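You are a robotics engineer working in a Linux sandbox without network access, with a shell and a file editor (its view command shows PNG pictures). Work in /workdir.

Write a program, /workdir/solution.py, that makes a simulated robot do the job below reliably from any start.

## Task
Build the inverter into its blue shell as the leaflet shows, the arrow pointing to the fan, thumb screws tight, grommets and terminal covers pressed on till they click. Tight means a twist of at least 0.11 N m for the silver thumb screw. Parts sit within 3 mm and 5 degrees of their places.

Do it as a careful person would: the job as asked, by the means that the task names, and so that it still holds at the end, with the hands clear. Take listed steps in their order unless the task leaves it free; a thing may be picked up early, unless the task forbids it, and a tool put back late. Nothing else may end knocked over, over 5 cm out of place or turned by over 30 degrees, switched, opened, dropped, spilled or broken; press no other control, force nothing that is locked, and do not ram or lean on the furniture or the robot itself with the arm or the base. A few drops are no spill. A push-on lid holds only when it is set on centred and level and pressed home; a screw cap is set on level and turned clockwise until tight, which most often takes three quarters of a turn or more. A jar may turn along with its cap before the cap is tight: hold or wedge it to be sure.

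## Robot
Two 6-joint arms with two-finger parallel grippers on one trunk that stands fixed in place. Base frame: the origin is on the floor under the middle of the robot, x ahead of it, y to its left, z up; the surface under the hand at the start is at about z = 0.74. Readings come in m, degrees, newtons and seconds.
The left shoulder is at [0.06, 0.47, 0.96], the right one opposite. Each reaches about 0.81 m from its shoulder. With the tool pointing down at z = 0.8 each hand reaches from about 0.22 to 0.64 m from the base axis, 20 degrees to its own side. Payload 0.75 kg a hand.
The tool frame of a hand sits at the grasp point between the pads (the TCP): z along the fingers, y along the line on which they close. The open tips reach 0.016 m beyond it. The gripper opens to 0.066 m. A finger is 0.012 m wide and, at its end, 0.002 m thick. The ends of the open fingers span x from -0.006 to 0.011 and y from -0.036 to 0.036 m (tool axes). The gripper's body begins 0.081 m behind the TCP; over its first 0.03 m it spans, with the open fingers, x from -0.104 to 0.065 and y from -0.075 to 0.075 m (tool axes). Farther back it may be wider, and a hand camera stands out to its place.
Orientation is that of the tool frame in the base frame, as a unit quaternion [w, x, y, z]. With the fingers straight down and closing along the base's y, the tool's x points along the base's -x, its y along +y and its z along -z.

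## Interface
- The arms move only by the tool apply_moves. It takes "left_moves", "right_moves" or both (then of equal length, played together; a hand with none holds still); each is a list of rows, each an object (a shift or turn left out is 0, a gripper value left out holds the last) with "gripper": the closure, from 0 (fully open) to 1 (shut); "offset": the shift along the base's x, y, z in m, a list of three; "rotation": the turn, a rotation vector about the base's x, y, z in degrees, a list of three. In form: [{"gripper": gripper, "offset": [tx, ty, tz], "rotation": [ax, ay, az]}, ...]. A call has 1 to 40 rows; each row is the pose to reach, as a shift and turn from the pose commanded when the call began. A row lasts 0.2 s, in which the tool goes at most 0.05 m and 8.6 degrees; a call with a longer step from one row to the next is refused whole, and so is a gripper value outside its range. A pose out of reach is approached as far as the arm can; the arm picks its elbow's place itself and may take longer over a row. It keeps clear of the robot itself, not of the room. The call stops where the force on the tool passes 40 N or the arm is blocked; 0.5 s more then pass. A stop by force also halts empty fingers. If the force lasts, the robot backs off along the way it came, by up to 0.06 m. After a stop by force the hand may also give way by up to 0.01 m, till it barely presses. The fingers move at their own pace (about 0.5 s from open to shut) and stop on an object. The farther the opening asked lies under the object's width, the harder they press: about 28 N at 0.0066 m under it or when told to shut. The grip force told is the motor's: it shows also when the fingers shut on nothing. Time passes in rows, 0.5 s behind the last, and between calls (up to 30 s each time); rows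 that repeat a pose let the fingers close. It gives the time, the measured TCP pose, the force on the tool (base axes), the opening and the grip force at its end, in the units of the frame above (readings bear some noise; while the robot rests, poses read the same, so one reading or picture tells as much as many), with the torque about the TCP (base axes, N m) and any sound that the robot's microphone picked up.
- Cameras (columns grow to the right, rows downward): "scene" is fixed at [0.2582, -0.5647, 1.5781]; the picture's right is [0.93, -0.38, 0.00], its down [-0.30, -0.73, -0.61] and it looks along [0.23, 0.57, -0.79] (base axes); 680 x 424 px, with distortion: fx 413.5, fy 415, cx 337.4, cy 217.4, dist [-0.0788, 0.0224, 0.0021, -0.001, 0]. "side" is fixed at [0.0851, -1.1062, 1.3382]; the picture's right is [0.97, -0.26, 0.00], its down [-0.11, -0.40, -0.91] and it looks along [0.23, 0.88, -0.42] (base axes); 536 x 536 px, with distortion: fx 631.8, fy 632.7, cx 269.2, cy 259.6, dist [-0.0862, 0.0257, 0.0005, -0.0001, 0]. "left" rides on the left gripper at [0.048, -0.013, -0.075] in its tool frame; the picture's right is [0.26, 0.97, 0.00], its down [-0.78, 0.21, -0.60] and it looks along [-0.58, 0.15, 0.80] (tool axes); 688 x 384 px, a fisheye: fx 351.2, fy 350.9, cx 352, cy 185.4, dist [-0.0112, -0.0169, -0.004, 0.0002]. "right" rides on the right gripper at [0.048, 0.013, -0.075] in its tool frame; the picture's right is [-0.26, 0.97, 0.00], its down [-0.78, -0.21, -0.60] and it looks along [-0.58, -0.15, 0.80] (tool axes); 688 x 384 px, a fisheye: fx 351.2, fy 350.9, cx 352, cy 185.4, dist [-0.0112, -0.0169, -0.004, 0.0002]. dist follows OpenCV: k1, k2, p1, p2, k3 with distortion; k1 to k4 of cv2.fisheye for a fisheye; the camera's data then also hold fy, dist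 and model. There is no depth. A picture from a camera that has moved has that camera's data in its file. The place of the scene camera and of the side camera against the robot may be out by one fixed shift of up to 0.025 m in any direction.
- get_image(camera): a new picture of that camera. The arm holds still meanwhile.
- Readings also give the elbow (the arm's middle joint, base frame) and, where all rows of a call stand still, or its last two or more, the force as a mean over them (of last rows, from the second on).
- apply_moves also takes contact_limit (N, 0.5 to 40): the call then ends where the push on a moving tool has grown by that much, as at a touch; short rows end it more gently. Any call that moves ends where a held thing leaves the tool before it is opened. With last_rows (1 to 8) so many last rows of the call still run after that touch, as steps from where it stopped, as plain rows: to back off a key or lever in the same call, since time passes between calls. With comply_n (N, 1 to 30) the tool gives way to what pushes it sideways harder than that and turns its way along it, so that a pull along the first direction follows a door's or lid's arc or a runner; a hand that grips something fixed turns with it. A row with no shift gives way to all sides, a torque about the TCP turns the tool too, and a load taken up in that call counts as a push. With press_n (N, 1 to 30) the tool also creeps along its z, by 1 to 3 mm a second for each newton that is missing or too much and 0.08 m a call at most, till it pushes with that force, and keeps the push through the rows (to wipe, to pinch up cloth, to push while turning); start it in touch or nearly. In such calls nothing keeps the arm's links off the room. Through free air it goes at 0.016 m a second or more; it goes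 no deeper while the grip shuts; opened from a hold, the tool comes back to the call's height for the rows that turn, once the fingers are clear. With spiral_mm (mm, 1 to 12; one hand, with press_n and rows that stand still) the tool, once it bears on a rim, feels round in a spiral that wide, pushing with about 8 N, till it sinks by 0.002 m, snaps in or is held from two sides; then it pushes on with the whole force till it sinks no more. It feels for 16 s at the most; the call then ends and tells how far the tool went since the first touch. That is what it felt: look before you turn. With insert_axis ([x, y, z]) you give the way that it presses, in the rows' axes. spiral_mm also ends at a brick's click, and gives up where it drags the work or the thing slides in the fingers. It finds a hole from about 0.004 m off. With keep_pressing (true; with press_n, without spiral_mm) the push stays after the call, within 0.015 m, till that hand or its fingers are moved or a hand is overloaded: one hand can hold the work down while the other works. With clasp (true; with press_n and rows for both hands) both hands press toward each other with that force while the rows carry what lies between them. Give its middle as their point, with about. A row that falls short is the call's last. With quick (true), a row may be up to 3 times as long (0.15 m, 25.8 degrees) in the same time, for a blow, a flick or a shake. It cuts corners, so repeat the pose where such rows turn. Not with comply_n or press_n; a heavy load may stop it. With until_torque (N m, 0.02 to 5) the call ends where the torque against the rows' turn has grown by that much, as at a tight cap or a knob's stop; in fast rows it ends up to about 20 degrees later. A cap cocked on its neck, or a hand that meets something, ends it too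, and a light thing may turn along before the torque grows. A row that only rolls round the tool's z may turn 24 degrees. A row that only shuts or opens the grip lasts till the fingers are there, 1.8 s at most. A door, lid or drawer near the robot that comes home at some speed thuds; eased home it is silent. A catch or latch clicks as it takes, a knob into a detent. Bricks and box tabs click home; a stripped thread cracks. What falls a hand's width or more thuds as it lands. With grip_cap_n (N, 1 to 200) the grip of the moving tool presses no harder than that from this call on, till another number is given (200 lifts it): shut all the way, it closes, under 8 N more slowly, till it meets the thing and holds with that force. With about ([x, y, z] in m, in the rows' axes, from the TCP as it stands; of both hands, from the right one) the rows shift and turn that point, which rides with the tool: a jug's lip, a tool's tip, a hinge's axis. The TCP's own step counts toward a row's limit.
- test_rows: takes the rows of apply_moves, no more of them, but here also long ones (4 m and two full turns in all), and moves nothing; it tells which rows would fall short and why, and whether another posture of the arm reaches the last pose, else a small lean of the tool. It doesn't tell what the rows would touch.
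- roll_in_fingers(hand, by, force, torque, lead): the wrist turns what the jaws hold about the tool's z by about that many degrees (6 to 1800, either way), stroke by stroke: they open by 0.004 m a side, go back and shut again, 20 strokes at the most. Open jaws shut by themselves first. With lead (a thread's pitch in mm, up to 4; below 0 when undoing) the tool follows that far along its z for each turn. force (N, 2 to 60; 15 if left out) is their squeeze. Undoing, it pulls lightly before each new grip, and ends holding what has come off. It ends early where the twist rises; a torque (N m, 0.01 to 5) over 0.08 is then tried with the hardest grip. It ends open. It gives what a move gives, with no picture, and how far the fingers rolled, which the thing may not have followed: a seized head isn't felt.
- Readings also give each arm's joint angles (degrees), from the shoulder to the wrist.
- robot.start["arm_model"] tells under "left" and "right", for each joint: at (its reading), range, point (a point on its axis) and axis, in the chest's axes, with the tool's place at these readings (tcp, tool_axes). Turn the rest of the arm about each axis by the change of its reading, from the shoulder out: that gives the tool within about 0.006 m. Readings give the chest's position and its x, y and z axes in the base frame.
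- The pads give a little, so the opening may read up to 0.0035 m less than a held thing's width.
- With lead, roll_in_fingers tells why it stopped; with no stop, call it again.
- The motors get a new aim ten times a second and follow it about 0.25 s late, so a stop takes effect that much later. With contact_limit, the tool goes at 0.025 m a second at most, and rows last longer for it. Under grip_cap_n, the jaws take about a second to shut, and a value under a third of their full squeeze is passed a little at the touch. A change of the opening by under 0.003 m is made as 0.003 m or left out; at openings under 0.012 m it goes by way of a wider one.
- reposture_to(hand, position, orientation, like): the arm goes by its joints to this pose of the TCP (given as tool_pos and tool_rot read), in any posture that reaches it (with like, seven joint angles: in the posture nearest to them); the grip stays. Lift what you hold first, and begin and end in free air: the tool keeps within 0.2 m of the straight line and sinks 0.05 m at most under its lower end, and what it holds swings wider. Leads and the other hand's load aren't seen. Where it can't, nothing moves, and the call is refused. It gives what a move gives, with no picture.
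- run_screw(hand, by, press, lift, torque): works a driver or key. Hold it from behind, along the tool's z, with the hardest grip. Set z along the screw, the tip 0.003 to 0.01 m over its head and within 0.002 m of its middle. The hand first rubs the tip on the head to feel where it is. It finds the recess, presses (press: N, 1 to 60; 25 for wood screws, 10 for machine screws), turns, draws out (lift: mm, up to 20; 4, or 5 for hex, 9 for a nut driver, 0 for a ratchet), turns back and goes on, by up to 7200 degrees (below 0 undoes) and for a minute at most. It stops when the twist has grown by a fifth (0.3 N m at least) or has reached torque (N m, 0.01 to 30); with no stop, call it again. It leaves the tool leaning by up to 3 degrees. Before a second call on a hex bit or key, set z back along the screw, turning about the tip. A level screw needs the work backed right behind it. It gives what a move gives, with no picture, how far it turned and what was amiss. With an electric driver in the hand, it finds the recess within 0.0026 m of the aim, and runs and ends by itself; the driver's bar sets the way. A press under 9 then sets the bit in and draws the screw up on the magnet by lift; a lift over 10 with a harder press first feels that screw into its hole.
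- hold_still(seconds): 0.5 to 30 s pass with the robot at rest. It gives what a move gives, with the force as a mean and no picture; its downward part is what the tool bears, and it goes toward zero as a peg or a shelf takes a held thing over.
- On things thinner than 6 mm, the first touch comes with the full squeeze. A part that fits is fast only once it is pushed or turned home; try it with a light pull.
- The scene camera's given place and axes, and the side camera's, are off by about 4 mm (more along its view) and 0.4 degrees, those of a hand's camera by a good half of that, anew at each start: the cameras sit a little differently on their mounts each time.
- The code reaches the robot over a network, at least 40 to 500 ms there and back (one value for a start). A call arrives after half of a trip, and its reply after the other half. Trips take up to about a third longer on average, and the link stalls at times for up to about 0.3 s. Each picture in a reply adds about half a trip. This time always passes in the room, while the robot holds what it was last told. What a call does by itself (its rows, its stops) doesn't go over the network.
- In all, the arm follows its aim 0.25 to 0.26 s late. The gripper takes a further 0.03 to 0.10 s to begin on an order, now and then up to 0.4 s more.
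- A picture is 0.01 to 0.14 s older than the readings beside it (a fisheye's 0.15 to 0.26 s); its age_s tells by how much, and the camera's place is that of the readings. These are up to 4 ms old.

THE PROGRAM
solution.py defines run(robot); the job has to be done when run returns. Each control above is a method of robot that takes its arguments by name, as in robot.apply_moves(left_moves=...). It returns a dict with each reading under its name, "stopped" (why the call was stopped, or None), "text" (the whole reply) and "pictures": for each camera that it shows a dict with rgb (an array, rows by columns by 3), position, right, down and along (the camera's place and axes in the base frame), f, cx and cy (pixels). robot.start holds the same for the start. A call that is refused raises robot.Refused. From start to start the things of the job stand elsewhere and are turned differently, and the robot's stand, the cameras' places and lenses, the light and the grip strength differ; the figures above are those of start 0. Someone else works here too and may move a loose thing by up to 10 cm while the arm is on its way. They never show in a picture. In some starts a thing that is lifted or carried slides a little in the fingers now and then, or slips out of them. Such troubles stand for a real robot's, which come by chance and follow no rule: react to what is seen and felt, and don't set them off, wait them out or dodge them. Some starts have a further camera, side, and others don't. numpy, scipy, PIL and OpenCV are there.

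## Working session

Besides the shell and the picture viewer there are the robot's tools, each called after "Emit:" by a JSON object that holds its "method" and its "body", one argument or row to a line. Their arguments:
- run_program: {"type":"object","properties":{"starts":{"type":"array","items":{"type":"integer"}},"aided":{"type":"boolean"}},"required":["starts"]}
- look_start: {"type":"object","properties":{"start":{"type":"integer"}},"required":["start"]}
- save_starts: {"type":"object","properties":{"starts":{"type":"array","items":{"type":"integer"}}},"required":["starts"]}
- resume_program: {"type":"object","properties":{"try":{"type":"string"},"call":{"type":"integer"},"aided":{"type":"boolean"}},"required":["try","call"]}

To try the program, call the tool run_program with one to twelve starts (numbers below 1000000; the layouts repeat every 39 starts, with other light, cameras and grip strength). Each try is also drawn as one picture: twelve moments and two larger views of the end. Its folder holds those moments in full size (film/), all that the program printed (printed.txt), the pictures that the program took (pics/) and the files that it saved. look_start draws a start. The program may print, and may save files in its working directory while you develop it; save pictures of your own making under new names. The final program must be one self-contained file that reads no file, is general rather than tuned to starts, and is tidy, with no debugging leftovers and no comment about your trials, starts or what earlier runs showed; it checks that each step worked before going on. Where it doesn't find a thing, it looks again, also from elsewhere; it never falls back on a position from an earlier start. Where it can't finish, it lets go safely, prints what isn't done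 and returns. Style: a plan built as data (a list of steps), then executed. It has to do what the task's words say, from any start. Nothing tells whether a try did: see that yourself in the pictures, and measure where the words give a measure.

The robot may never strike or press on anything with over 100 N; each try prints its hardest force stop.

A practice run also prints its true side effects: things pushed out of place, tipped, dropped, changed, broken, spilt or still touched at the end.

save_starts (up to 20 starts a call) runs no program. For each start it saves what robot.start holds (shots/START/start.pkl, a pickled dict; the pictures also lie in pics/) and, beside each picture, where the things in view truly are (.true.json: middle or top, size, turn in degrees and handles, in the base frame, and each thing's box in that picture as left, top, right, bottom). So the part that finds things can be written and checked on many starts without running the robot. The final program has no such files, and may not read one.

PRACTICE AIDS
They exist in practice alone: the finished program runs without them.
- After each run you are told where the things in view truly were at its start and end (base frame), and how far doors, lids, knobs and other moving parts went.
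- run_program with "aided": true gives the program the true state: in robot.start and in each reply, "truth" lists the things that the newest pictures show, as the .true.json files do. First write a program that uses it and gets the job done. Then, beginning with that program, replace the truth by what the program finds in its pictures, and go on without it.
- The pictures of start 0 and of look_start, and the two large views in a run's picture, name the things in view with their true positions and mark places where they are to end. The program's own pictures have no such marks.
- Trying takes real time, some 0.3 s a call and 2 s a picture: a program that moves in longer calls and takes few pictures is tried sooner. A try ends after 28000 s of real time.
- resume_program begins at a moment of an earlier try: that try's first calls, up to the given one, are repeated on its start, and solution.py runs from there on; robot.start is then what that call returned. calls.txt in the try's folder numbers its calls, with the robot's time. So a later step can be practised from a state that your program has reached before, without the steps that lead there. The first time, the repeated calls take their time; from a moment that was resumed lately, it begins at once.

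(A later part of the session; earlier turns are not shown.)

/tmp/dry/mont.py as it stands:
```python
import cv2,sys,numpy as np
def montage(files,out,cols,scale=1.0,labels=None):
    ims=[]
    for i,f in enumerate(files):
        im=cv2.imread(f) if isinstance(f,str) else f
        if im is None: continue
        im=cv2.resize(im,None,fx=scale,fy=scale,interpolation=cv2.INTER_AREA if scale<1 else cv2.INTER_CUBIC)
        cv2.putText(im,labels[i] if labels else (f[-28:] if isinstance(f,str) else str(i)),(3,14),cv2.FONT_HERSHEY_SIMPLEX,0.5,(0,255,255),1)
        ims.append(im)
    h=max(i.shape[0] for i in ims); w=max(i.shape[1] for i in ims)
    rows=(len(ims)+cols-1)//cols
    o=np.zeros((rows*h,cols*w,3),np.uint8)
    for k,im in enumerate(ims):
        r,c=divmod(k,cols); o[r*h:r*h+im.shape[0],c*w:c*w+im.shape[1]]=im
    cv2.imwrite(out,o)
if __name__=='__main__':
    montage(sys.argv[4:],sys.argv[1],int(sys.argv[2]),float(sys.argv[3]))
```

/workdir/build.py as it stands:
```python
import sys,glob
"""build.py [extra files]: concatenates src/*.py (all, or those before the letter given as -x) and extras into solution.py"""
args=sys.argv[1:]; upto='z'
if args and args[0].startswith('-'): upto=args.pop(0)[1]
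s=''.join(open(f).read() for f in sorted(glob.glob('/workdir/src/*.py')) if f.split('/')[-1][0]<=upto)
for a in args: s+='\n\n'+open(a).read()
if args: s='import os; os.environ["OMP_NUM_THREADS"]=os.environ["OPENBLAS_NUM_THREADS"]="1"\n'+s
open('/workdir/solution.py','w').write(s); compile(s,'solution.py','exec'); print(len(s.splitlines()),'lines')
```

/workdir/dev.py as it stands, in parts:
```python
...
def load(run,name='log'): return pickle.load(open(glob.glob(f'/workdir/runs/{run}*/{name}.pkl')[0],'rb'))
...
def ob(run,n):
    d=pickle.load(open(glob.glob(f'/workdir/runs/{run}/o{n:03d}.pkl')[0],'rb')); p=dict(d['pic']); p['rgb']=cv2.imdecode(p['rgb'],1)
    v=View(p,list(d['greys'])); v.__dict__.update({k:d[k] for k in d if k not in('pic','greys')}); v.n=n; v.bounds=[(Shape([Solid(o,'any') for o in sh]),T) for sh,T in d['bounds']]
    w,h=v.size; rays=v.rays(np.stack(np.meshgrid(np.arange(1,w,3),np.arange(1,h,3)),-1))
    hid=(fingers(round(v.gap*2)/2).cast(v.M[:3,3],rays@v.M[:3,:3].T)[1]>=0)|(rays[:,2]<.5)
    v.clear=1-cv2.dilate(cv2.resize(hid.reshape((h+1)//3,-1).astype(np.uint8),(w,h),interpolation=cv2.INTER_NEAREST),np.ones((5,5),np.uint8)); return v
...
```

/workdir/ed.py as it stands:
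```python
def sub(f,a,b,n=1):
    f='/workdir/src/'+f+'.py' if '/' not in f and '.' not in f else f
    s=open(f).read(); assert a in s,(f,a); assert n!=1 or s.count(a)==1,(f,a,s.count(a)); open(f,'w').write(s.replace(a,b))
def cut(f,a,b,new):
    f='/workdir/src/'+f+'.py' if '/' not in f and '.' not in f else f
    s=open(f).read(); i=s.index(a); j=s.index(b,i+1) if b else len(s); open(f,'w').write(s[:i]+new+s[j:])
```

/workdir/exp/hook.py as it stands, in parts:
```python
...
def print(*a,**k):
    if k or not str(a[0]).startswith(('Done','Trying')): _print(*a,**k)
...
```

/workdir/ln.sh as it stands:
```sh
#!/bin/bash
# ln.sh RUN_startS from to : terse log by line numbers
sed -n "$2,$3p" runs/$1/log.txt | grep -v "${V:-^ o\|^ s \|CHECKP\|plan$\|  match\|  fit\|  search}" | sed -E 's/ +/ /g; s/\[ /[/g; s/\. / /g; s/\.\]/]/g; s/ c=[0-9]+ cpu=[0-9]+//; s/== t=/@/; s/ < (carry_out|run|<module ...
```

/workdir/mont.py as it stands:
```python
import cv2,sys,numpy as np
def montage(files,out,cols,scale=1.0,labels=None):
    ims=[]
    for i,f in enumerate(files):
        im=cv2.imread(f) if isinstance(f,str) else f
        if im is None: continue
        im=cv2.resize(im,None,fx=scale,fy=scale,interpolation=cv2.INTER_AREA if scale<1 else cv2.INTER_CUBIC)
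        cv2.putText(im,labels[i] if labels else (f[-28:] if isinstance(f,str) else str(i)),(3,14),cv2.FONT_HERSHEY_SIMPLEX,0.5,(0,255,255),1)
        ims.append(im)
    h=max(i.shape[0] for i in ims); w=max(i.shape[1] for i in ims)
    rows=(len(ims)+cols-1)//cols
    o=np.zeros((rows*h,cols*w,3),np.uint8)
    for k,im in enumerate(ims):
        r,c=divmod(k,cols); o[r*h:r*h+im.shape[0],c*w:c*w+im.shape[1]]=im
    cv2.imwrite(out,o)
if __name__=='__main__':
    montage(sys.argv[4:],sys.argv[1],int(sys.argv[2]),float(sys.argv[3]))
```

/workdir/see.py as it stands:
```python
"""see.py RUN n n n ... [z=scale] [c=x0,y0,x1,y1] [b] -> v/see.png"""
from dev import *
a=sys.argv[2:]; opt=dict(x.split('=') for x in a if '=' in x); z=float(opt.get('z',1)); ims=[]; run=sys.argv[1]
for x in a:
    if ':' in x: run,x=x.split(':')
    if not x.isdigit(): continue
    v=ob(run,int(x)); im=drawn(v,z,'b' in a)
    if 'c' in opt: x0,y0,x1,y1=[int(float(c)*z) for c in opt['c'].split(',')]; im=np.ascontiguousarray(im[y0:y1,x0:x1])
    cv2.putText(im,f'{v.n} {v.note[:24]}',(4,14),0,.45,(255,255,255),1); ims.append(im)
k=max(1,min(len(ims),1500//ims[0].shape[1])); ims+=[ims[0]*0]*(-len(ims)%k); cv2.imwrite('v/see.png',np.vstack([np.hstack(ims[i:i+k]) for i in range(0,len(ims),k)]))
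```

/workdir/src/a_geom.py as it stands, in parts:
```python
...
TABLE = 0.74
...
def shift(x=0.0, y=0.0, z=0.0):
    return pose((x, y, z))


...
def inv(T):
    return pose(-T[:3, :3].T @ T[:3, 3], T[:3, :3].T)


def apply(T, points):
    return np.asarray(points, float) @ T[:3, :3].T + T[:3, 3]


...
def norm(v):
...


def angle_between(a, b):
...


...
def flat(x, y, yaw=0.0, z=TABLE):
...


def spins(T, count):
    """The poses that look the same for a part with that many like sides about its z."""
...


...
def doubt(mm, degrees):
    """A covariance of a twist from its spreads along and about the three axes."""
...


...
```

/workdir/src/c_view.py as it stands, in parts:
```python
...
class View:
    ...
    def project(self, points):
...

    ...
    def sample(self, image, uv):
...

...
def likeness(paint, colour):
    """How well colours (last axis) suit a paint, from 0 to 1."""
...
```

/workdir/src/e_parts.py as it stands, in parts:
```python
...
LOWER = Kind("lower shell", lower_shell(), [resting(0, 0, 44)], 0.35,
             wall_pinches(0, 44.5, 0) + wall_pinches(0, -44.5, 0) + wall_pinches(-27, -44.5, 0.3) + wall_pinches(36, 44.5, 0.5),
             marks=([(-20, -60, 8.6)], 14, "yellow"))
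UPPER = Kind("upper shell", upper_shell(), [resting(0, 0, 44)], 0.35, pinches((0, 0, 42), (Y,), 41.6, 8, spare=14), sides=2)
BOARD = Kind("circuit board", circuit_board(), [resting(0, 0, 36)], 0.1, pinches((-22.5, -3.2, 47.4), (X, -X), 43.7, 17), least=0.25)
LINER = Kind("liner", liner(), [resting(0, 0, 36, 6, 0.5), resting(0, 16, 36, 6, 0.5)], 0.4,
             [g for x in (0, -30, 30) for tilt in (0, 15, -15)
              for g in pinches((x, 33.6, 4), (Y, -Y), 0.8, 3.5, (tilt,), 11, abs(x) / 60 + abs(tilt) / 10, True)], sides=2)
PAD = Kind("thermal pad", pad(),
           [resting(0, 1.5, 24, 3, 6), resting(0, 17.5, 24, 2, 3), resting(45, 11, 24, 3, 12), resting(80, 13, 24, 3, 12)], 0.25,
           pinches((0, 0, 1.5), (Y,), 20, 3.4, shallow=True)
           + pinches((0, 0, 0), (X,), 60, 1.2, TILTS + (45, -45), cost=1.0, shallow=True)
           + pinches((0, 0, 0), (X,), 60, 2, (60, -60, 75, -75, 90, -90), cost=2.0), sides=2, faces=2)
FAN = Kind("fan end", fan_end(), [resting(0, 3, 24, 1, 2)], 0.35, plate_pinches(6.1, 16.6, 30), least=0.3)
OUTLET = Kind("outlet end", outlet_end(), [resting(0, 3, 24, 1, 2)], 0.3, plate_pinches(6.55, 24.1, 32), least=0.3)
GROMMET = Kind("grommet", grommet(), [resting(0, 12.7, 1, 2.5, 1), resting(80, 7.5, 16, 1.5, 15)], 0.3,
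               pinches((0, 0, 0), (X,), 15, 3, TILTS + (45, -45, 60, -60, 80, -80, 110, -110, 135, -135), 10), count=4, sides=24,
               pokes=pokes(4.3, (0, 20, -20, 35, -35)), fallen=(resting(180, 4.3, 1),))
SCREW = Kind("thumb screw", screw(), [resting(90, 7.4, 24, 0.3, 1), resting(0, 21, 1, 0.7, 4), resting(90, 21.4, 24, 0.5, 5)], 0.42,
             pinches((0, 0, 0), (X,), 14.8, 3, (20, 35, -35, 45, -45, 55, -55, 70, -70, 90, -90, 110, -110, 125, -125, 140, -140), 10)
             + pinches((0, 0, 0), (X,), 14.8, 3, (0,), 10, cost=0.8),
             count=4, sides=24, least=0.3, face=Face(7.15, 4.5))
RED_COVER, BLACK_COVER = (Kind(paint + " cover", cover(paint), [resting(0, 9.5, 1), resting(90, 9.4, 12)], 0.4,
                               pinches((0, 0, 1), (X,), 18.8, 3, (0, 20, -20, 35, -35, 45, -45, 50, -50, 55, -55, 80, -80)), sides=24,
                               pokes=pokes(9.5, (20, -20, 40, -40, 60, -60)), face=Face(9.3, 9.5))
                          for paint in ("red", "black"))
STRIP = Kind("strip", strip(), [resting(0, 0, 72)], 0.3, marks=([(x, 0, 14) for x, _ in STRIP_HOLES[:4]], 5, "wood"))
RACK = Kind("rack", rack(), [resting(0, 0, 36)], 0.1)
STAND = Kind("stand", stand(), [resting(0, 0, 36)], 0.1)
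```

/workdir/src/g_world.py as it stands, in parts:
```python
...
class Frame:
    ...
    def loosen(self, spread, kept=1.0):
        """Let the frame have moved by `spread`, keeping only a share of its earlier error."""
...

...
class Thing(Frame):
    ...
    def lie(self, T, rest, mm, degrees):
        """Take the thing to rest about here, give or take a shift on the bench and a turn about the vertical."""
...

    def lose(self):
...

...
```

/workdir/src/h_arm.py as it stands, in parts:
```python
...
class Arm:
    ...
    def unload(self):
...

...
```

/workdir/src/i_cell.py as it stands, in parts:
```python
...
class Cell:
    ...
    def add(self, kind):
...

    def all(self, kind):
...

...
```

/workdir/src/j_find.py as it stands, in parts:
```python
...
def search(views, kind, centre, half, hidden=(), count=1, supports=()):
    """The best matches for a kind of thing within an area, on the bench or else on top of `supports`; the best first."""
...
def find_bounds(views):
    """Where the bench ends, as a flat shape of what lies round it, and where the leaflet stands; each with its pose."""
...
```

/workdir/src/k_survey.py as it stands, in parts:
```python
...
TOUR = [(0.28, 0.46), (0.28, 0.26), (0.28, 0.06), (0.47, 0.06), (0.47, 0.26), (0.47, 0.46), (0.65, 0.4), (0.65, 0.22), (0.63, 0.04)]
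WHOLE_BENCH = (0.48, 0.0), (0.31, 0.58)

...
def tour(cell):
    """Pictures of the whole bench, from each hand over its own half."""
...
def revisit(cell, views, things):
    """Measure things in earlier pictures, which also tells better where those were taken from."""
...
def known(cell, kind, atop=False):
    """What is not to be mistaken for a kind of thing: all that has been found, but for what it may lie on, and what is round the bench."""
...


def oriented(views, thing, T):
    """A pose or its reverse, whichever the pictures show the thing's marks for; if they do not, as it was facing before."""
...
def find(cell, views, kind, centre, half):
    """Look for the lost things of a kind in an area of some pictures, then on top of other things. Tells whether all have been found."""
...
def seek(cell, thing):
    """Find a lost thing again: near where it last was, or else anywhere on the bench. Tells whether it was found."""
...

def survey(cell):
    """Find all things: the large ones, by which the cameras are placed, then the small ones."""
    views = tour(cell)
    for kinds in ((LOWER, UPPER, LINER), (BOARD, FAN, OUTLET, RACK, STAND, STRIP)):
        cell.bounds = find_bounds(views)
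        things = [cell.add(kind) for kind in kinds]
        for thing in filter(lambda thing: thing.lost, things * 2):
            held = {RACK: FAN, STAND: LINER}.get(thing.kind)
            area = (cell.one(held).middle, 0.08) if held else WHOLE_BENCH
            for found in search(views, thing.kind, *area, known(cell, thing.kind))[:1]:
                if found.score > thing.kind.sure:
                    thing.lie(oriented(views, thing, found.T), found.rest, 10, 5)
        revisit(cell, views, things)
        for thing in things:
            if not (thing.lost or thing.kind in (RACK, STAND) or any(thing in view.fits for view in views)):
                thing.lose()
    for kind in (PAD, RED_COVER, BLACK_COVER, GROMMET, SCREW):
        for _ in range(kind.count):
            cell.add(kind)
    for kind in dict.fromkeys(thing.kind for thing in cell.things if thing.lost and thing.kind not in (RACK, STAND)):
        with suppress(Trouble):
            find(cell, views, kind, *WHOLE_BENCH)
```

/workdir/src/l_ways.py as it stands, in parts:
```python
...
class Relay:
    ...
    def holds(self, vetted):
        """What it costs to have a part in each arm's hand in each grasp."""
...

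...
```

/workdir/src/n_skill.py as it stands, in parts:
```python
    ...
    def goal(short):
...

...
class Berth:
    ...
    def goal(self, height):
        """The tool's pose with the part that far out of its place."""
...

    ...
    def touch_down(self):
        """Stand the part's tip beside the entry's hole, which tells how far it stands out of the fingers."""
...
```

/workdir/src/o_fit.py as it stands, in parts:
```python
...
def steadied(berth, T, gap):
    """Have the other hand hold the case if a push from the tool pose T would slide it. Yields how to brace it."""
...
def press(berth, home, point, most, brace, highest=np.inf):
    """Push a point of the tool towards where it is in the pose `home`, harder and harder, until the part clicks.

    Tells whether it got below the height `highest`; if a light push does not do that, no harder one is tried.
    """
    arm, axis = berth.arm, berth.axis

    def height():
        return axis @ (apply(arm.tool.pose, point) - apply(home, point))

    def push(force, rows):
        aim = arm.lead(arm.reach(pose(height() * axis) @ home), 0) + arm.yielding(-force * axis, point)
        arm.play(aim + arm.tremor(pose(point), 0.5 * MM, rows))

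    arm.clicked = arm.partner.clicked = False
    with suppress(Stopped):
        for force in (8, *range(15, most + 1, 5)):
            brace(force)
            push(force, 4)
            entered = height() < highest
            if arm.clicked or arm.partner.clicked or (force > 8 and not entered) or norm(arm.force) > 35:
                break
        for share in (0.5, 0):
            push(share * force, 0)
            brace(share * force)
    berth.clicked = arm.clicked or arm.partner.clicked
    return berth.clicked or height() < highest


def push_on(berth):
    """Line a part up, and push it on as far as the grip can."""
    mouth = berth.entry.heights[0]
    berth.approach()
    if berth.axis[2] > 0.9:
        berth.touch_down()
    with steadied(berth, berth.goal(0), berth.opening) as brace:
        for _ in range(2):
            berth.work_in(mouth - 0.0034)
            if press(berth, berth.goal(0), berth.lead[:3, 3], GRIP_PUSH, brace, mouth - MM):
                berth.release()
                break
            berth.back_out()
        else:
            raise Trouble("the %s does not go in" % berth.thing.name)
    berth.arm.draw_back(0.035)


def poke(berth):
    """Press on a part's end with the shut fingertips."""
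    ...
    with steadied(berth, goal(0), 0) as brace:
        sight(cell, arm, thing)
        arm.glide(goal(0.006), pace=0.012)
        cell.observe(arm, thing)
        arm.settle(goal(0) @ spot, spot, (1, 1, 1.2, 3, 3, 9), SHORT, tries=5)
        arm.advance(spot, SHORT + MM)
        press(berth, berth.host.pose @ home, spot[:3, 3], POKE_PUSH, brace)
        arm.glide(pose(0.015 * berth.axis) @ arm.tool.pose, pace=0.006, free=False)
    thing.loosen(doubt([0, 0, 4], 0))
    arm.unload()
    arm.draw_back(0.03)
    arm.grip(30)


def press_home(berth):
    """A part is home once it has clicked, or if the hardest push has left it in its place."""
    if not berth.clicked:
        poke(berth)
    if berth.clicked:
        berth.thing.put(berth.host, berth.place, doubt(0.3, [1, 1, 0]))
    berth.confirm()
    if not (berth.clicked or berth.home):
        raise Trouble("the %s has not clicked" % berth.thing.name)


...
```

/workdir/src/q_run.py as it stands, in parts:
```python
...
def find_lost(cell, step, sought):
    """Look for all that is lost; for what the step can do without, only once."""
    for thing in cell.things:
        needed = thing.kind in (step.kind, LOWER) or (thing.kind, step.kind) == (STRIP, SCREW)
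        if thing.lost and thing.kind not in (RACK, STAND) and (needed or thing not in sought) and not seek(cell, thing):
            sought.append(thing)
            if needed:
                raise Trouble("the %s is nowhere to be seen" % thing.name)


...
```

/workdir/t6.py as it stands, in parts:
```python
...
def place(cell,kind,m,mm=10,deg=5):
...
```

```bash
cd /workdir && V='^ s \|CHECKP\|plan$\|  match\|  fit' W=150 ./ln.sh 040_start14 738 775; echo; V='^ o\|CHECKP\|plan$' W=150 ./ln.sh 040_start21 243 282
```

```text
@2540 inspect thumb screw [248.7 477.2 747.4] -0.0
 o281 l | 
 -> scr1[253 477 747] y-93 t90 true[474 245 749] y94 t65
 sought scr1[253 477 747] y-93 t90 true[474 245 749] y94 t65
@2552 take scr1[253 477 747] y-93 t90 left tilt 110 w 14.8 q [-3 18.3 139.9 1.3 43.6 -2.2]
 o282 l scr1:0.39/2.4 | 
 o283 l scr1:0.48/0.8 | 
 TROUBLE ('the fingers did not shut on  as they should',) @ close_in < pick < shift_part < fetch
 o284 r low:0.94/0.3 strip:0.99/0.6 fan:0.96/0.1 scr0:1.00/0.1 scr2:1.00/0.2 gro0:0.76/0.1 gro1:0.70/0.2 gro2:0.98/0.6 gro3:0.89/0.3 | 
@2576 take scr1[253 475 747] y87 t90 left tilt 125 w 14.8 q [-1.8 28.1 128.9 1.2 60.1 -1.5]
 o285 l | scr1:0.29(148)
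 o286 l | scr1:0.23(152)
 TROUBLE (' is not where it was',) @ sight < close_in < pick < shift_part < fetch
 o287 r low:0.94/0.5 strip:0.99/0.7 fan:0.96/0.4 scr0:1.00/0.5 scr2:1.00/0.5 gro0:0.75/0.4 gro1:0.61/0.4 gro2:0.98/0.7 gro3:0.85/0.6 | 
@2599 seek scr1
 o288 l | 
 search thumb screw 
 search thumb screw 
 o289 l | 
 search thumb screw 0.58/188@0.239,0.447
@2611 inspect thumb screw [241 440.4 747.4] -0.0
 o290 l | 
 o291 l | 
 -> scr1 lost true[474 245 749] y94 t65
 search thumb screw 
 o292 l | 
 search thumb screw 
 search thumb screw 
 o293 l low:0.69/1.5 | 
 search thumb screw -0.05/-18@0.479,0.235
 search thumb screw 
 o294 l | 

 result gro3 True [-2 2.5 0.7 -0.1 0.1 0 ] true[552 243 749] y-2 t0
@652 take gro3[550 247 749] y150 t0 left tilt 0 w 15 q [23.1 50.7 66.3 3.8 61.6 83.3]
 s n=1 left=0.58 [0.2 -0.4 0.5 -0.1 0 -0.1]
 shut 13.0 [0.1 -0.2 0.7 -0.1 0 -0.1] gro3[551 247 749] y150 t0 true[552 243 749] y-2 t0
 inhand 13.0 [0.2 -0.4 -1.2 0.7 0.3 0 ]
@672 bring gro3 to seat [503.3 112.8 753.1] q [37.8 57.8 52 4.6 69.2 -132.7]
 s n=3 left=0.71 [0.8 0.9 2 0.4 -0.3 -0.7]
 s n=0 left=0.70 [0.8 0.8 1.9 0.5 -0.2 -0.7]
 entered 0.0084 [0.8 1 9 0.3 0 -0.6] F [-9.6 7.4 0.9] gap 13.7
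 sunk True [0.7 1 6.1 -7.1 -0.5 0 ] F [6 -5.8 -1.4] gap 13.7
 press 25 5/13:5.8 11/20:5.9 14/20:5.8 17/18:5.6 6/7:5.7 -1/9:7.0 False
@721 poke gro3
 s n=2 left=1.07 [-0.3 1.9 3.4 0.6 0.3 -0.7]
 press 60 5/7:6.4 10/10:5.5 15/17:4.5 18/20:3.7 24/24:3.2 26/27:2.6 31/37:1.7 15/16:2.2 1/5:7.1 False
 result gro3 True [-0.6 -0.4 7.6 -0.6 -1 0 ] TO[-0.6 -0.1 2.8] y25 t6
 TROUBLE ('the grommet has not clicked',) @ press_home
@778 poke gro3
 s n=2 left=0.79 [-0.4 0.5 1.7 -0.2 0.2 0.5]
 !! 800.9 heard: snap
 press 60 3/9:2.8 10/10:1.9 14/15:1.1 7/9:1.4 1/6:4.2 True
 result gro3 True [-0.7 -0.3 1.2 1.2 -2 0 ] TO[-0.6 -0.1 2.8] y24 t5
STEP grommet 811
```

```bash
cd /workdir && cat > /tmp/e6.py <<'EOF'
from ed import *
sub('o_fit','''    arm.clicked = arm.partner.clicked = False
    with suppress(Stopped):
        for force in (8''','''    with suppress(Stopped):
        for force in (8''')
sub('o_fit','''        berth.touch_down()
    with steadied(berth, berth.goal(0), berth.opening) as brace:''','''        berth.touch_down()
    berth.arm.clicked = berth.arm.partner.clicked = False
    with steadied(berth, berth.goal(0), berth.opening) as brace:''')
sub('o_fit','''    thing.loosen(doubt([0, 0, 4], 0))
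    arm.unload()
''','''    thing.loosen(doubt([0, 0, 4], 0))
    arm.spoilt += [] if berth.clicked else [goal(0)]
    arm.unload()
''')
sub('o_fit','''    """A part is home once it has clicked, or if the hardest push has left it in its place."""
    if not berth.clicked:
        poke(berth)
''','''    """A part is home once it has clicked, or if three of the hardest pushes have left it in its place."""
    for _ in range(3):
        if not berth.clicked:
            poke(berth)
''')
EOF
PYTHONPATH=$PYTHONPATH:. python /tmp/e6.py; V='^ s \|CHECKP\|plan$\|  match\|  fit' W=150 ./ln.sh 040_start14 690 737 | grep -v "^ o.*| $\|search" | tail -22; python - <<'EOF'
from dev import *
import glob
for f in sorted(glob.glob('runs/040_start14/o[23]*.pkl'))[60:130]:
    v=pickle.load(open(f,'rb')); p=apply(inv(v['T']),np.array([.474,.245,.749]))
    if p[2]>0 and angle_between(p,Z)<35 and norm(p)<.3: print(f[-7:-4],round(norm(p),2),round(angle_between(p,Z)),v['note'][:20],end=' | ')
EOF
```

```text
 entered 0.0 [2 -0.9 0.7 -0.2 -0.2 -0.5] F [-0.2 0.2 -1 ] gap 13.2
 sunk True [1.8 -1.2 0.7 -4.2 2.2 -0.4] F [-0.2 0.2 -1 ] gap 13.2
@2401 seek scr1
@2415 inspect thumb screw [231.6 -134.9 747.4] -0.0
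 -> scr1 lost true[474 245 749] y94 t65
 o260 l low:0.83/0.8 strip:0.85/1.0 gro2:0.86/1.0 | scr0:0.41(114)
@2442 inspect thumb screw [231.6 -133 747.4] -0.0
 -> scr1 lost true[474 245 749] y94 t65
 o265 l low:0.63/1.1 strip:0.87/1.0 | out:0.26(112)
 o267 l low:0.70/0.3 strip:0.96/0.5 | out:0.30(37)
267 0.24 7 inspect thumb screw  | 270 0.28 32 inspect thumb screw  | 292 0.25 8 inspect thumb screw  | 293 0.25 8 inspect thumb screw  | 297 0.28 29 inspect thumb screw  | 298 0.24 14 inspect thumb screw  | 301 0.28 35 inspect thumb screw  | 321 0.25 8 inspect thumb screw  | 322 0.25 8 inspect thumb screw  | 326 0.29 30 inspect thumb screw  | 327 0.24 14 inspect thumb screw  | 
```

```bash
cd /workdir && V='^ o\|CHECKP\|plan$\|  match\|  fit\|  search' W=170 ./ln.sh 040_start14 668 704 | head -16; python see.py 040_start14 253 254 255 292 z=1.5 c=130,30,560,290; grep -n "o25[2-6] " runs/040_start14/log.txt | cut -c1-130
```

```text
 wind 280 0.090 0.050 gap 13.4 F [-2.9 -2.4 -4.6]
 s n=6 left=2.19 [-0.1 1.1 0.3 -0.5 -0.2 0.1]
 head [-0.6 0 0.3] TO[0 0.5 1.6] y-16 t0
 wind 280 0.110 0.110 gap 13.4 F [3.4 3.4 -0.6]
 s n=2 left=0.85 [0 0.4 0.5 -0.2 -0.8 0.1]
 head [-0.2 0 0.5] TO[0 0.5 1.6] y-19 t0
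 !! 2337.0 fingers rolled: 27.0 | strokes: 2 | stopped: the twist at the wrist rose to the torque asked for
 bears True
@2346 take scr1[268 -14 747] y-88 t90 left tilt -90 w 14.8 q [65.7 48.3 72.1 3.5 61.3 -110.1]
 s n=1 left=0.41 [0.4 -0.3 0.3 -0.3 -0.1 -0.1]
 shut 13.4 [0.5 -0.6 0.2 -0.4 -0.2 -0.1] scr1[268 -14 747] y-88 t90 true[269 -13 747] y90 t90
 inhand 13.2 [-0.1 -0.8 0.8 -0.2 0 0 ]
@2378 bring scr1 to bench [470 230 747.4] q [28.7 40.3 88.1 2.5 53.3 -88.9]
 s n=3 left=1.16 [2.8 -1.4 3.9 -0.3 -0.4 -0.3]
 entered 0.0 [2 -0.9 0.7 -0.2 -0.2 -0.5] F [-0.2 0.2 -1 ] gap 13.2
 sunk True [1.8 -1.2 0.7 -4.2 2.2 -0.4] F [-0.2 0.2 -1 ] gap 13.2
690: o252 l scr1:0.58/2.7 low:0.98/1.1 out:0.64/1.1 | 
691: o253 l scr1:0.52/0.6 low:0.88/0.6 out:0.84/0.4 | 
694: o254 l scr1:0.53/0.7 low:1.00/0.2 out:0.94/0.1 | 
697: o255 l low:0.76/0.2 strip:1.00/0.4 out:0.39/0.4 | 
700: o256 l low:0.62/0.8 out:0.74/0.8 gro1:0.89/1.2 | 
```

View /workdir/v/see.png

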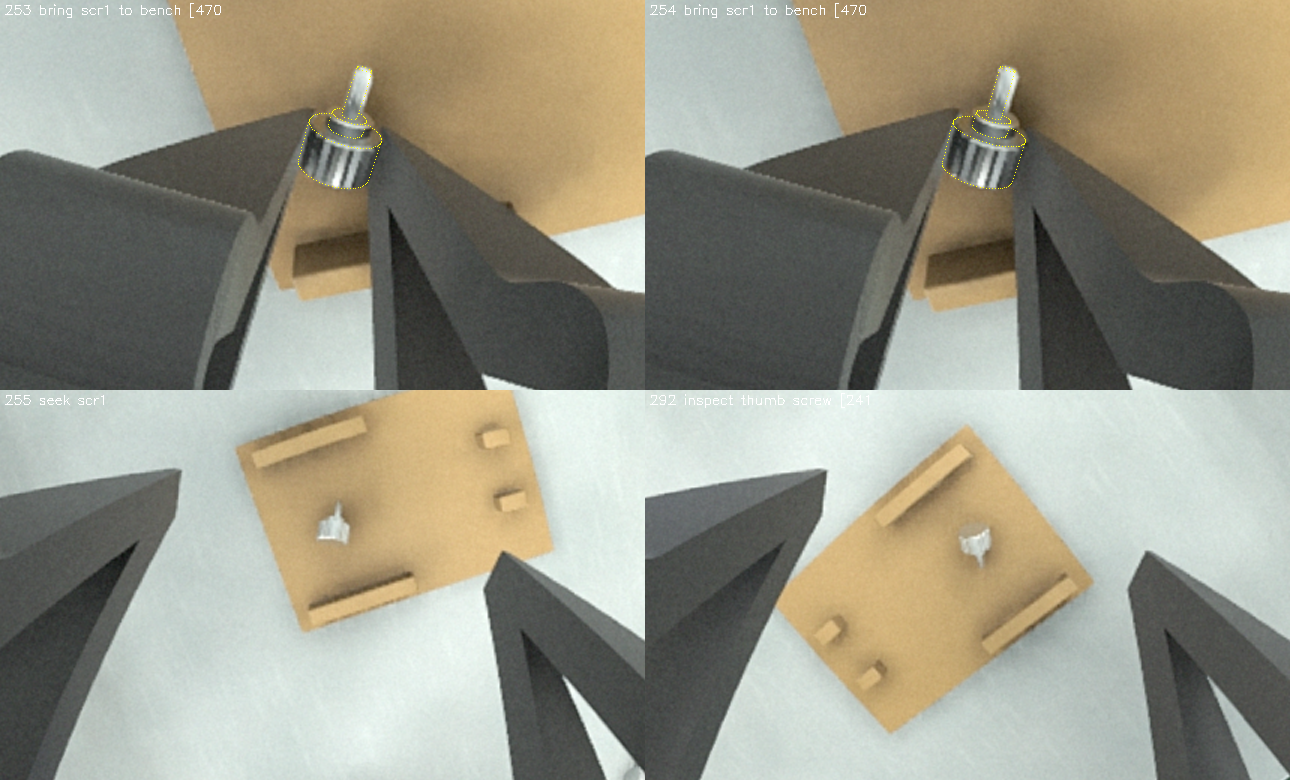

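```bash
cd /workdir && for f in runs/035*/log.txt runs/040*/log.txt; do echo -n "${f:5:11} "; grep surveyed $f | sed -E 's/ +/ /g; s/\[ /[/g; s/\. / /g; s/\.\]/]/g' | grep -o "liner\(\[[^]]*\] y[-0-9]*\| lost\)\|stand\(\[[^]]*\] y[-0-9]*\| lost\)\|pad\(\[[^]]*\] y[-0-9]*\| lost\)\|rack\(\[[^]]*\] y[-0-9]*\| lost\)\|fan\(\[[^]]*\] y[-0-9]*\| lost\)" | tr '\n' ' '; grep -m1 "search stand" $f | cut -c16-50; done; cat src/c_view.py | sed -n 1,75p
```

```text
035_start0/ liner[471 296 758] y90 fan[516 -194 771] y180 rack[517 -236 748] y0 stand[507 297 748] y-90 pad[556 296 757] y90 0.59/6642@0.505,0.295
035_start1/ liner[420 351 743] y91 fan[469 -144 771] y-180 rack[470 -189 748] y0 stand[453 347 748] y-89 pad[492 353 751] y88 0.55/5317@0.455,0.346
035_start12 liner[427 245 759] y90 fan[471 -249 771] y180 rack[471 -293 748] y-0 stand[462 245 748] y-90 pad[499 243 757] y86 0.63/10404@0.462,0.246
035_start2/ liner[473 298 759] y90 fan[521 -195 771] y-180 rack[521 -240 748] y0 stand[508 299 748] y-90 pad[555 297 757] y95 0.55/5059@0.507,0.298
035_start21 liner lost fan[462 -101 772] y180 rack[464 -141 748] y0 stand lost pad lost 
035_start3/ liner[472 299 759] y91 fan[523 -194 771] y-179 rack[524 -233 748] y1 stand[507 299 748] y91 pad[556 303 758] y102 0.62/5927@0.507,0.299
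035_start6/ liner[470 397 758] y90 fan[518 -95 770] y-180 rack[518 -134 748] y0 stand[505 398 748] y-90 pad[550 397 757] y90 0.60/9045@0.505,0.399
035_start8/ liner[473 296 759] y90 fan[522 -197 770] y-180 rack[522 -236 748] y0 stand[508 297 748] y90 pad[558 297 758] y90 0.60/5580@0.508,0.298
035_start9/ liner[429 242 759] y89 fan[473 -250 771] y-180 rack[473 -295 748] y0 stand[465 242 748] y90 pad[515 241 758] y89 0.55/8579@0.464,0.245
040_start12 liner[427 244 759] y90 fan[471 -249 771] y180 rack[471 -294 748] y-0 stand[463 244 748] y-90 pad[498 243 752] y-94 0.63/10498@0.462,0.246
040_start14 liner lost fan[513 -254 771] y179 rack[513 -293 748] y-1 stand lost pad[575 238 752] y-92 
040_start21 liner[421 398 758] y90 fan[468 -95 772] y180 rack[470 -136 748] y1 stand[457 398 748] y-90 pad[503 399 752] y-90 0.54/7628@0.456,0.398
040_start25 liner[528 392 760] y90 fan[570 -102 770] y179 rack[569 -141 748] y-0 stand[563 392 748] y-90 pad[613 392 757] y90 0.57/7072@0.567,0.393
040_start29 liner[522 401 759] y91 fan[574 -91 770] y-179 rack[574 -130 748] y1 stand[557 402 748] y-89 pad[617 402 752] y90 0.72/8776@0.562,0.401
040_start3/ liner[473 302 761] y91 fan[523 -194 771] y-179 rack[524 -233 748] y1 stand[508 299 748] y91 pad[556 305 759] y-78 0.61/5567@0.509,0.302
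040_start33 liner[422 345 758] y90 fan[466 -148 771] y180 rack[465 -193 748] y-0 stand[457 345 748] y-90 pad[496 342 751] y-89 0.64/5722@0.457,0.346
040_start37 liner[528 442 759] y90 fan[572 -52 771] y179 rack[571 -90 748] y-0 stand[563 442 748] y90 pad[640 437 741] y92 0.74/5935@0.563,0.444
040_start7/ liner[418 246 759] y90 fan[465 -247 771] y-180 rack[466 -292 748] y0 stand[454 246 748] y90 pad[528 249 745] y88 0.72/9988@0.454,0.247


# ---------------------------------------------------------------- pictures

class View:
    """A picture with its lens; `T` is the camera's pose in the base frame. `greys` gathers what grey looks like to that camera."""

    def __init__(self, picture, greys=None):
        self.rgb = picture["rgb"]
        self.some = self.rgb[2::6, 2::6].reshape(-1, 3) + np.float32(1)
        self.greys = [] if greys is None else greys
        if len(self.greys) < 12:
            cast = np.ones(3)
            for tolerance in (0.45, 0.3, 0.2):
                cast = unit(np.median(self.grey(cast, tolerance), axis=0)) * np.sqrt(3)
            self.greys.append(unit(self.grey(cast, 0.14)))
        self.f = np.array([picture["f"], picture.get("fy", picture["f"])])
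        self.c = np.array([picture["cx"], picture["cy"]])
        self.dist = np.array(picture.get("dist", np.zeros(5)), float)
        self.fisheye = picture.get("model") == "fisheye"
        self.size = np.array(self.rgb.shape[1::-1])
        axes = np.c_[picture["right"], picture["down"], picture["along"]]
        self.T = pose(picture["position"], Rotation.from_matrix(axes).as_matrix())
        self.clear, self.paints = np.ones(self.rgb.shape[:2], np.uint8), {}

    def pixels(self, P):
        """Where points given in the camera's frame fall in the picture."""
        k = self.dist
        if self.fisheye:
            r = np.hypot(P[..., 0], P[..., 1]) + 1e-12
            t = np.arctan2(r, P[..., 2])
            u = np.minimum(t, 1.25) ** 2
            bent = t * (1 + u * (k[0] + u * (k[1] + u * (k[2] + u * k[3]))))
            return P[..., :2] * (bent / r)[..., None] * self.f + self.c
        x, y = np.moveaxis(P[..., :2] / np.maximum(P[..., 2:], 1e-3), -1, 0)
        u = np.minimum(x * x + y * y, 1.5)
        g = 1 + u * (k[0] + u * (k[1] + u * k[4]))
        bent = np.stack([x * g + 2 * k[2] * x * y + k[3] * (u + 2 * x * x),
                         y * g + 2 * k[3] * x * y + k[2] * (u + 2 * y * y)], -1)
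        return bent * self.f + self.c

    def rays(self, uv):
        """Unit rays in the camera's frame through pixels."""
        K = np.array([[self.f[0], 0, self.c[0]], [0, self.f[1], self.c[1]], [0, 0, 1]])
        undo = cv2.fisheye.undistortPoints if self.fisheye else cv2.undistortPoints
        xy = undo(np.array(uv, float).reshape(-1, 1, 2), K, self.dist).reshape(-1, 2)
        return unit(np.c_[xy, np.ones(len(xy))])

    def project(self, points):
        return self.pixels(apply(inv(self.T), points))

    def on_level(self, uv, z):
        """Where the rays through pixels meet the level z."""
        rays = self.rays(uv) @ self.T[:3, :3].T
        return self.T[:3, 3] + rays * ((z - self.T[2, 3]) / np.minimum(rays[:, 2:], -1e-3))

    def sample(self, image, uv):
        uv = np.asarray(uv, np.float32)
        uv = uv if uv.ndim == 3 else uv[None]
        return cv2.remap(image, uv[..., 0], uv[..., 1], cv2.INTER_LINEAR)

    def grey(self, cast, tolerance):
        """The colours of the brighter pixels that are grey under a colour cast."""
        some = self.some / cast
        bright = some.mean(axis=1)
        grey = (np.ptp(some, axis=1) < tolerance * bright) & (bright > max(70, 0.5 * np.percentile(bright, 85)))
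        return np.vstack([self.some[grey], np.tile(160 * cast, (40, 1))])

    @cached_property
    def colour(self):
        """The picture, smoothed and scaled so that the grey bench is about (1, 1, 1)."""
        cast = np.median(np.vstack(self.greys), axis=0) * np.sqrt(3)
        return cv2.GaussianBlur(self.rgb.astype(np.float32), (0, 0), 0.7) / np.float32(cast * np.median(self.grey(cast, 0.08) / cast))

    @cached_property
```

```bash
cd /workdir && V='^ s \|CHECKP\|plan$' W=150 ./ln.sh 040_start14 18 75 | grep -v "^ o" | grep -i "liner\|stand" -A3 | head -30; grep -n "seek liner" -A14 runs/040_start14/log.txt | sed -E 's/ +/ /g' | cut -c1-140; sed -n 75,127p src/c_view.py
```

```text
 search liner 0.20/4508@0.469,0.243
 search liner 0.20/4508@0.469,0.243
 search circuit board 0.17/3600@0.336,0.296
 match circuit board 0.17
 search fan end 0.80/5195@0.510,-0.251
--
 search stand 
 search strip 0.60/7294@0.307,-0.029 0.23/2383@0.537,0.311
 match strip 0.6
 search stand 
 search liner 0.19/3904@0.476,0.243
 search liner -0.33/-2496@0.405,0.317
 search thermal pad 0.41/447@0.572,0.235 -0.45/-324@0.266,-0.259
@73 inspect thermal pad [572.3 235.2 753 ] 0.0
 match thermal pad 0.64
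104:== t=185 c=71 cpu=31 seek liner
105- o32 l board:0.35/3.4 | 
106- o33 l strip:0.53/1.1 board:0.45/0.6 | 
107- o34 l low:0.81/0.8 strip:0.97/0.8 board:0.65/1.4 gro1:0.90/0.8 gro2:0.99/0.9 | 
108- o35 l low:0.74/0.5 strip:1.00/0.6 board:0.64/0.7 pad:0.71/0.4 gro3:0.98/0.3 | 
109- o36 l board:0.52/0.4 pad:0.67/0.7 | 
110- o37 l board:0.62/0.8 | 
111- o38 l board:0.55/1.2 | 
112- o39 l low:0.74/0.5 board:0.70/0.9 pad:0.83/0.6 gro3:0.99/0.3 | 
113- o40 l low:0.85/0.8 pad:0.51/0.8 scr3:0.75/0.7 | 
114- o41 r up:0.99/1.8 blk:0.92/1.7 | 
115- o42 r low:0.94/1.2 strip:1.00/2.2 up:0.90/1.7 rack:0.61/0.8 fan:0.57/0.6 out:0.86/0.9 red:1.00/1.6 blk:0.80/1.1 scr0:0.75/1.8 | 
116- o43 r low:0.85/0.5 strip:0.84/1.1 scr1:0.65/0.8 gro1:0.98/0.8 gro2:0.89/1.2 | 
117- o44 r low:0.79/0.5 strip:1.00/0.4 rack:0.98/1.5 scr1:0.72/0.2 scr3:0.61/0.4 gro0:0.99/1.2 gro1:0.98/0.4 gro2:0.92/0.4 | 
118- o45 r low:0.86/1.0 strip:0.97/1.0 up:0.98/1.3 rack:0.84/1.1 fan:0.88/1.1 scr1:0.64/1.0 scr2:0.57/0.9 gro0:0.96/1.0 | out:0.23(159)
    @cached_property
    def light(self):
        return np.log(self.colour.mean(axis=2) + 0.05)

    @cached_property
    def grain(self):
        """By how much the colour of a plain surface changes over two pixels."""
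        return np.percentile(np.linalg.norm(self.colour[::5, 2:] - self.colour[::5, :-2], axis=2), 45)

    def shows(self, paint):
        """How well each pixel suits a paint. Bare metal differs from the bench only in its fine glints."""
        if paint not in self.paints:
            like = likeness(paint, self.colour)
            if paint == "silver":
                fine = cv2.GaussianBlur(self.light, (0, 0), 0.6)
                glints = cv2.GaussianBlur(np.abs(fine - cv2.GaussianBlur(fine, (0, 0), 1.6)), (0, 0), 1.2)
                apart = cv2.erode(np.uint8(cv2.GaussianBlur(like * (self.light > -1.05), (0, 0), 1.5) > 0.6) * self.clear, np.ones((7, 7)))
                like = cv2.morphologyEx(np.clip(glints / np.median(glints) / 1.3 - 1.35, 0, 1) * apart, cv2.MORPH_CLOSE, np.ones((5, 5)))
            self.paints[paint] = np.uint8(255 * like)
        return self.paints[paint]


# Each paint: its hue (degrees) and how far that may be off, its range of saturation, its range of brightness.
PAINTS = {
    "blue": (221, 12, (0.42, 1.0), (0.12, 9.0)),
    "yellow": (52, 13, (0.35, 1.0), (0.55, 9.0)),
    "brass": (42, 12, (0.2, 1.0), (0.15, 9.0)),
    "wood": (30, 8, (0.32, 1.0), (0.15, 9.0)),
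    "red": (356, 12, (0.50, 1.0), (0.30, 9.0)),
    "pink": (342, 14, (0.17, 0.62), (0.65, 9.0)),
    "green": (140, 32, (0.28, 1.0), (0.10, 9.0)),
    "pale": (66, 26, (0.08, 0.30), (0.75, 9.0)),
    "silver": (0, 180, (0.0, 0.30), (0.15, 9.0)),
    "white": (0, 180, (0.0, 0.20), (1.05, 9.0)),
    "copper": (26, 8, (0.40, 1.0), (0.3, 9.0)),
    "black": (0, 180, (0.0, 0.42), (0.0, 0.52)),
    "bench": (0, 180, (0.0, 0.11), (0.5, 1.45)),
    "paper": (0, 180, (0.0, 0.22), (1.3, 9.0)),
    "any": (0, 180, (0.0, 1.0), (0.0, 9.0)),
}


def likeness(paint, colour):
    """How well colours (last axis) suit a paint, from 0 to 1."""
    hue, spread, saturation, brightness = PAINTS[paint]
    h, s, v = np.moveaxis(cv2.cvtColor(np.ascontiguousarray(colour, np.float32), cv2.COLOR_RGB2HSV), -1, 0)

    def ramp(x):
        return np.clip(0.5 + x, 0, 1)

    return (ramp((1.5 * spread - np.abs(wrap(h - hue))) / spread)
            * ramp((s - saturation[0]) / (0.5 * saturation[0]) if saturation[0] else 1) * ramp((saturation[1] - s) / 0.15 if saturation[1] < 1 else 1)
            * ramp((v - brightness[0]) / (0.5 * brightness[0]) if brightness[0] else 1) * ramp((brightness[1] - v) / 0.3))
```

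```bash
cd /workdir && python - <<'EOF'
from dev import *
import glob
# the liner's colour and search score in the tours of all recent runs
for d in sorted(glob.glob('runs/040*')+glob.glob('runs/035*')):
    run=d[5:]; V=[ob(run,n) for n in range(1,10)]; tr=[x for v in V for x in v.truth if 'liner' in x['name']]
    if not tr: continue
    c=np.array(tr[0]['centre']); P=apply(flat(c[0],c[1],tr[0]['yaw']),np.array([(x,y,c[2]-TABLE-.001) for x in np.linspace(-.07,.07,15) for y in np.linspace(-.02,.02,5)]))
    cols=[]
    for v in V:
        uv=v.project(P); ok=v.sample(v.clear,uv)[0]>0
        if ok.sum()>40: cols.append(np.median(cv2.cvtColor(v.sample(v.colour,uv),cv2.COLOR_RGB2HSV)[0][ok],axis=0))
    s=[l for l in open(d+'/log.txt') if 'search liner' in l][0][15:20]
    print(run[:3],run[9:],s,' '.join(f'{a:.0f}/{b:.2f}/{e:.2f}' for a,b,e in cols))
EOF
python see.py 040_start14 5 6 z=1 b
```

```text
035 0 0.83/ 59/0.15/1.77 62/0.15/1.42 64/0.15/1.26
035 1 0.74/ 59/0.16/1.60 64/0.15/1.26
035 12 0.81/ 59/0.16/1.55 59/0.15/1.75 59/0.15/1.52
035 2 0.84/ 55/0.14/1.39 60/0.15/1.33
035 21 
 58/0.16/1.78 66/0.15/1.24 61/0.15/1.43
035 3 0.87/ 23/0.09/1.38 56/0.14/1.46 62/0.16/1.47
035 6 0.86/ 61/0.16/1.78 65/0.15/1.25 60/0.15/1.46 61/0.15/1.31
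035 8 0.74/ 28/0.14/1.51 39/0.15/1.52 63/0.15/1.42
035 9 0.82/ 56/0.15/1.50 56/0.14/1.74 59/0.15/1.62
040 12 0.79/ 60/0.16/1.56 59/0.15/1.74 59/0.15/1.52
040 14 0.20/ 35/0.09/1.43 18/0.08/1.47 330/0.07/1.32 63/0.15/1.38
040 21 0.76/ 58/0.17/1.79 65/0.15/1.23 59/0.16/1.44
040 25 0.87/ 323/0.03/1.30 68/0.15/1.12 53/0.11/1.34 63/0.16/1.38
040 29 0.89/ 32/0.11/1.55 67/0.15/1.13 57/0.15/1.49 62/0.16/1.35
040 3 0.87/ 24/0.09/1.38 57/0.14/1.45 62/0.16/1.46
040 33 0.70/ 59/0.16/1.60 62/0.15/1.20
040 37 0.84/ 65/0.15/1.21 59/0.16/1.51 64/0.16/1.14
040 7 0.77/ 50/0.15/1.52 55/0.14/1.58 56/0.14/1.53
```

View /workdir/v/see.png

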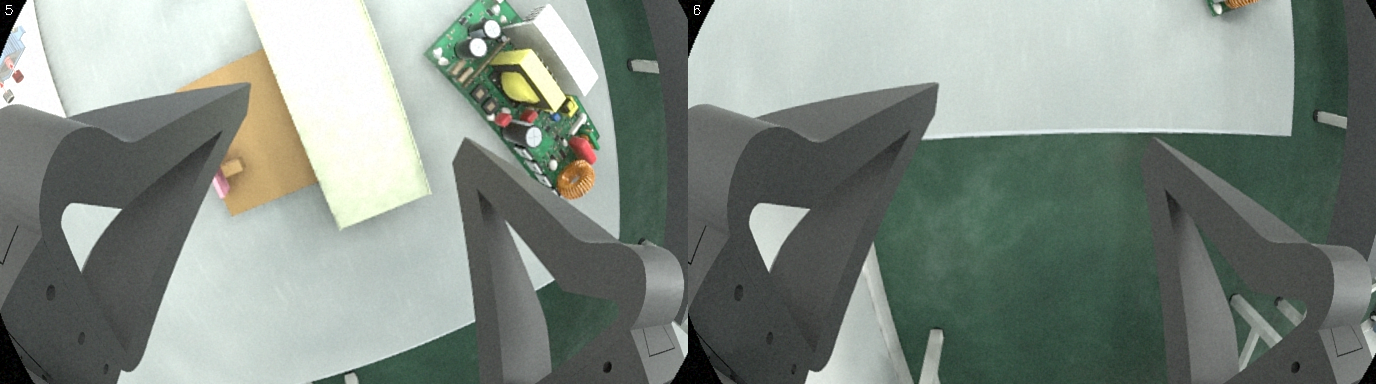

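```bash
cd /workdir && cat > /tmp/e7.py <<'EOF'
from ed import *
sub('c_view','''            self.paints[paint] = np.uint8''','''            if paint == "pale":  # in an overexposed spot, the hue is lost
                like = np.maximum(like, (self.rgb.max(axis=2) > 247) * likeness("white", self.colour / 1.15))
            self.paints[paint] = np.uint8''')
cut('k_survey','def survey(cell):',None,'''def make_out(cell, views, thing):
    """Find a large thing in some pictures; a holder, under what it holds."""
    held = [t.middle for t in cell.all(HOLDERS.get(thing.kind))]
    for found in search(views, thing.kind, *((held[0], 0.08) if held else WHOLE_BENCH), known(cell, thing.kind))[:1]:
        if found.score > thing.kind.sure:
            T = min(spins(found.T, 2), key=lambda T: apply(inv(T), held[0])[1]) if held else oriented(views, thing, found.T)
            thing.lie(T, found.rest, 10, 5)


def survey(cell):
    """Find all things: the large ones, by which the cameras are placed, then the small ones."""
    views = tour(cell)
    for kinds in ((LOWER, UPPER, LINER), (BOARD, FAN, OUTLET, RACK, STAND, STRIP)):
        cell.bounds = find_bounds(views)
        things = [cell.add(kind) for kind in kinds]
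        for thing in filter(lambda thing: thing.lost, things * 2):
            make_out(cell, views, thing)
        revisit(cell, views, things)
        for thing in things:
            if not (thing.lost or thing.kind in HOLDERS or any(thing in view.fits for view in views)):
                thing.lose()
    for thing in filter(lambda thing: thing.lost, cell.things):
        if thing.kind in HOLDERS:
            make_out(cell, views, thing)
        elif not find(cell, views, thing.kind, *WHOLE_BENCH):
            seek(cell, thing)
    for kind in (PAD, RED_COVER, BLACK_COVER, GROMMET, SCREW):
        for _ in range(kind.count):
            cell.add(kind)
        with suppress(Trouble):
            find(cell, views, kind, *WHOLE_BENCH)
''')
sub('k_survey','''WHOLE_BENCH = ''','''HOLDERS = {RACK: FAN, STAND: LINER}
WHOLE_BENCH = ''')
sub('q_run','thing.kind not in (RACK, STAND) and','thing.kind not in HOLDERS and')
EOF
PYTHONPATH=$PYTHONPATH:. python /tmp/e7.py; python build.py; python - <<'EOF'
from dev import *
for run in ('040_start14','040_start25','040_start12','035_start8','040_start37','035_start21','040_start21'):
    V=[ob(run,n) for n in range(1,19)]
    B=find_bounds(V)
    print(run,[f'{m.score:.2f}/{m.gain*1e6:.0f}@{m.T[0,3]:.3f},{m.T[1,3]:.3f}' for m in search(V,LINER,*WHOLE_BENCH,B[1:])])
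EOF
```

```text
3010 lines
040_start14 ['0.64/14718@0.474,0.239', '0.70/7527@0.453,-0.587']
040_start25 ['0.87/19299@0.524,0.392', '0.49/5873@0.541,-0.537']
040_start12 ['0.79/13948@0.427,0.247', '0.57/6547@0.473,-0.572']
035_start8 ['0.61/9154@0.475,-0.537']
040_start37 ['0.84/19953@0.524,0.445', '0.04/407@0.447,-0.346']
035_start21 ['0.65/11257@0.615,-0.425', '0.56/6970@0.549,-0.537']
040_start21 ['0.76/12675@0.432,0.382', '0.61/6486@0.553,-0.552']
```

```bash
cd /workdir && cat > /tmp/t.py <<'EOF'
from dev import *
import glob
for d in sorted(glob.glob('runs/040*')+glob.glob('runs/035*')):
    run=d[5:]; V=[ob(run,n) for n in range(1,19)]
    B=find_bounds(V); H=B[1:]+[(B[0][0],shift(x=-0.014)@B[0][1])]; tr=[x for v in V for x in v.truth if 'liner' in x['name']][0]['centre']
    clip=max((v.rgb.max(axis=2)>247).mean() for v in V)
    print(run[:3],run[9:],f'{clip:.2f}',[f'{m.score:.2f}/{m.gain*1e6:.0f}@{norm(m.T[:2,3]-tr[:2])*1e3:.0f}' for m in search(V,LINER,*WHOLE_BENCH,H)])
EOF
PYTHONPATH=$PYTHONPATH:. python /tmp/t.py
```

```text
035 0 0.15 ['0.83/17485@11']
035 1 0.10 ['0.75/9187@11']
035 12 0.07 ['0.81/14031@4']
035 2 0.03 ['0.85/17311@1']
035 21 0.14 ['0.76/12720@15']
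035 3 0.08 ['0.88/18131@2']
035 6 0.15 ['0.86/20175@6']
035 8 0.11 ['0.79/15993@10']
035 9 0.12 ['0.82/13269@5']
040 12 0.07 ['0.79/13948@3']
040 14 0.18 ['0.64/14718@6', '0.10/324@582']
040 21 0.14 ['0.76/12675@15']
040 25 0.10 ['0.87/19299@3']
040 29 0.03 ['0.89/19517@3']
040 3 0.07 ['0.88/17920@2']
040 33 0.06 ['0.70/9424@9']
040 37 0.08 ['0.84/19953@1', '0.04/407@795']
040 7 0.06 ['0.77/13934@9', '0.02/98@481']
```

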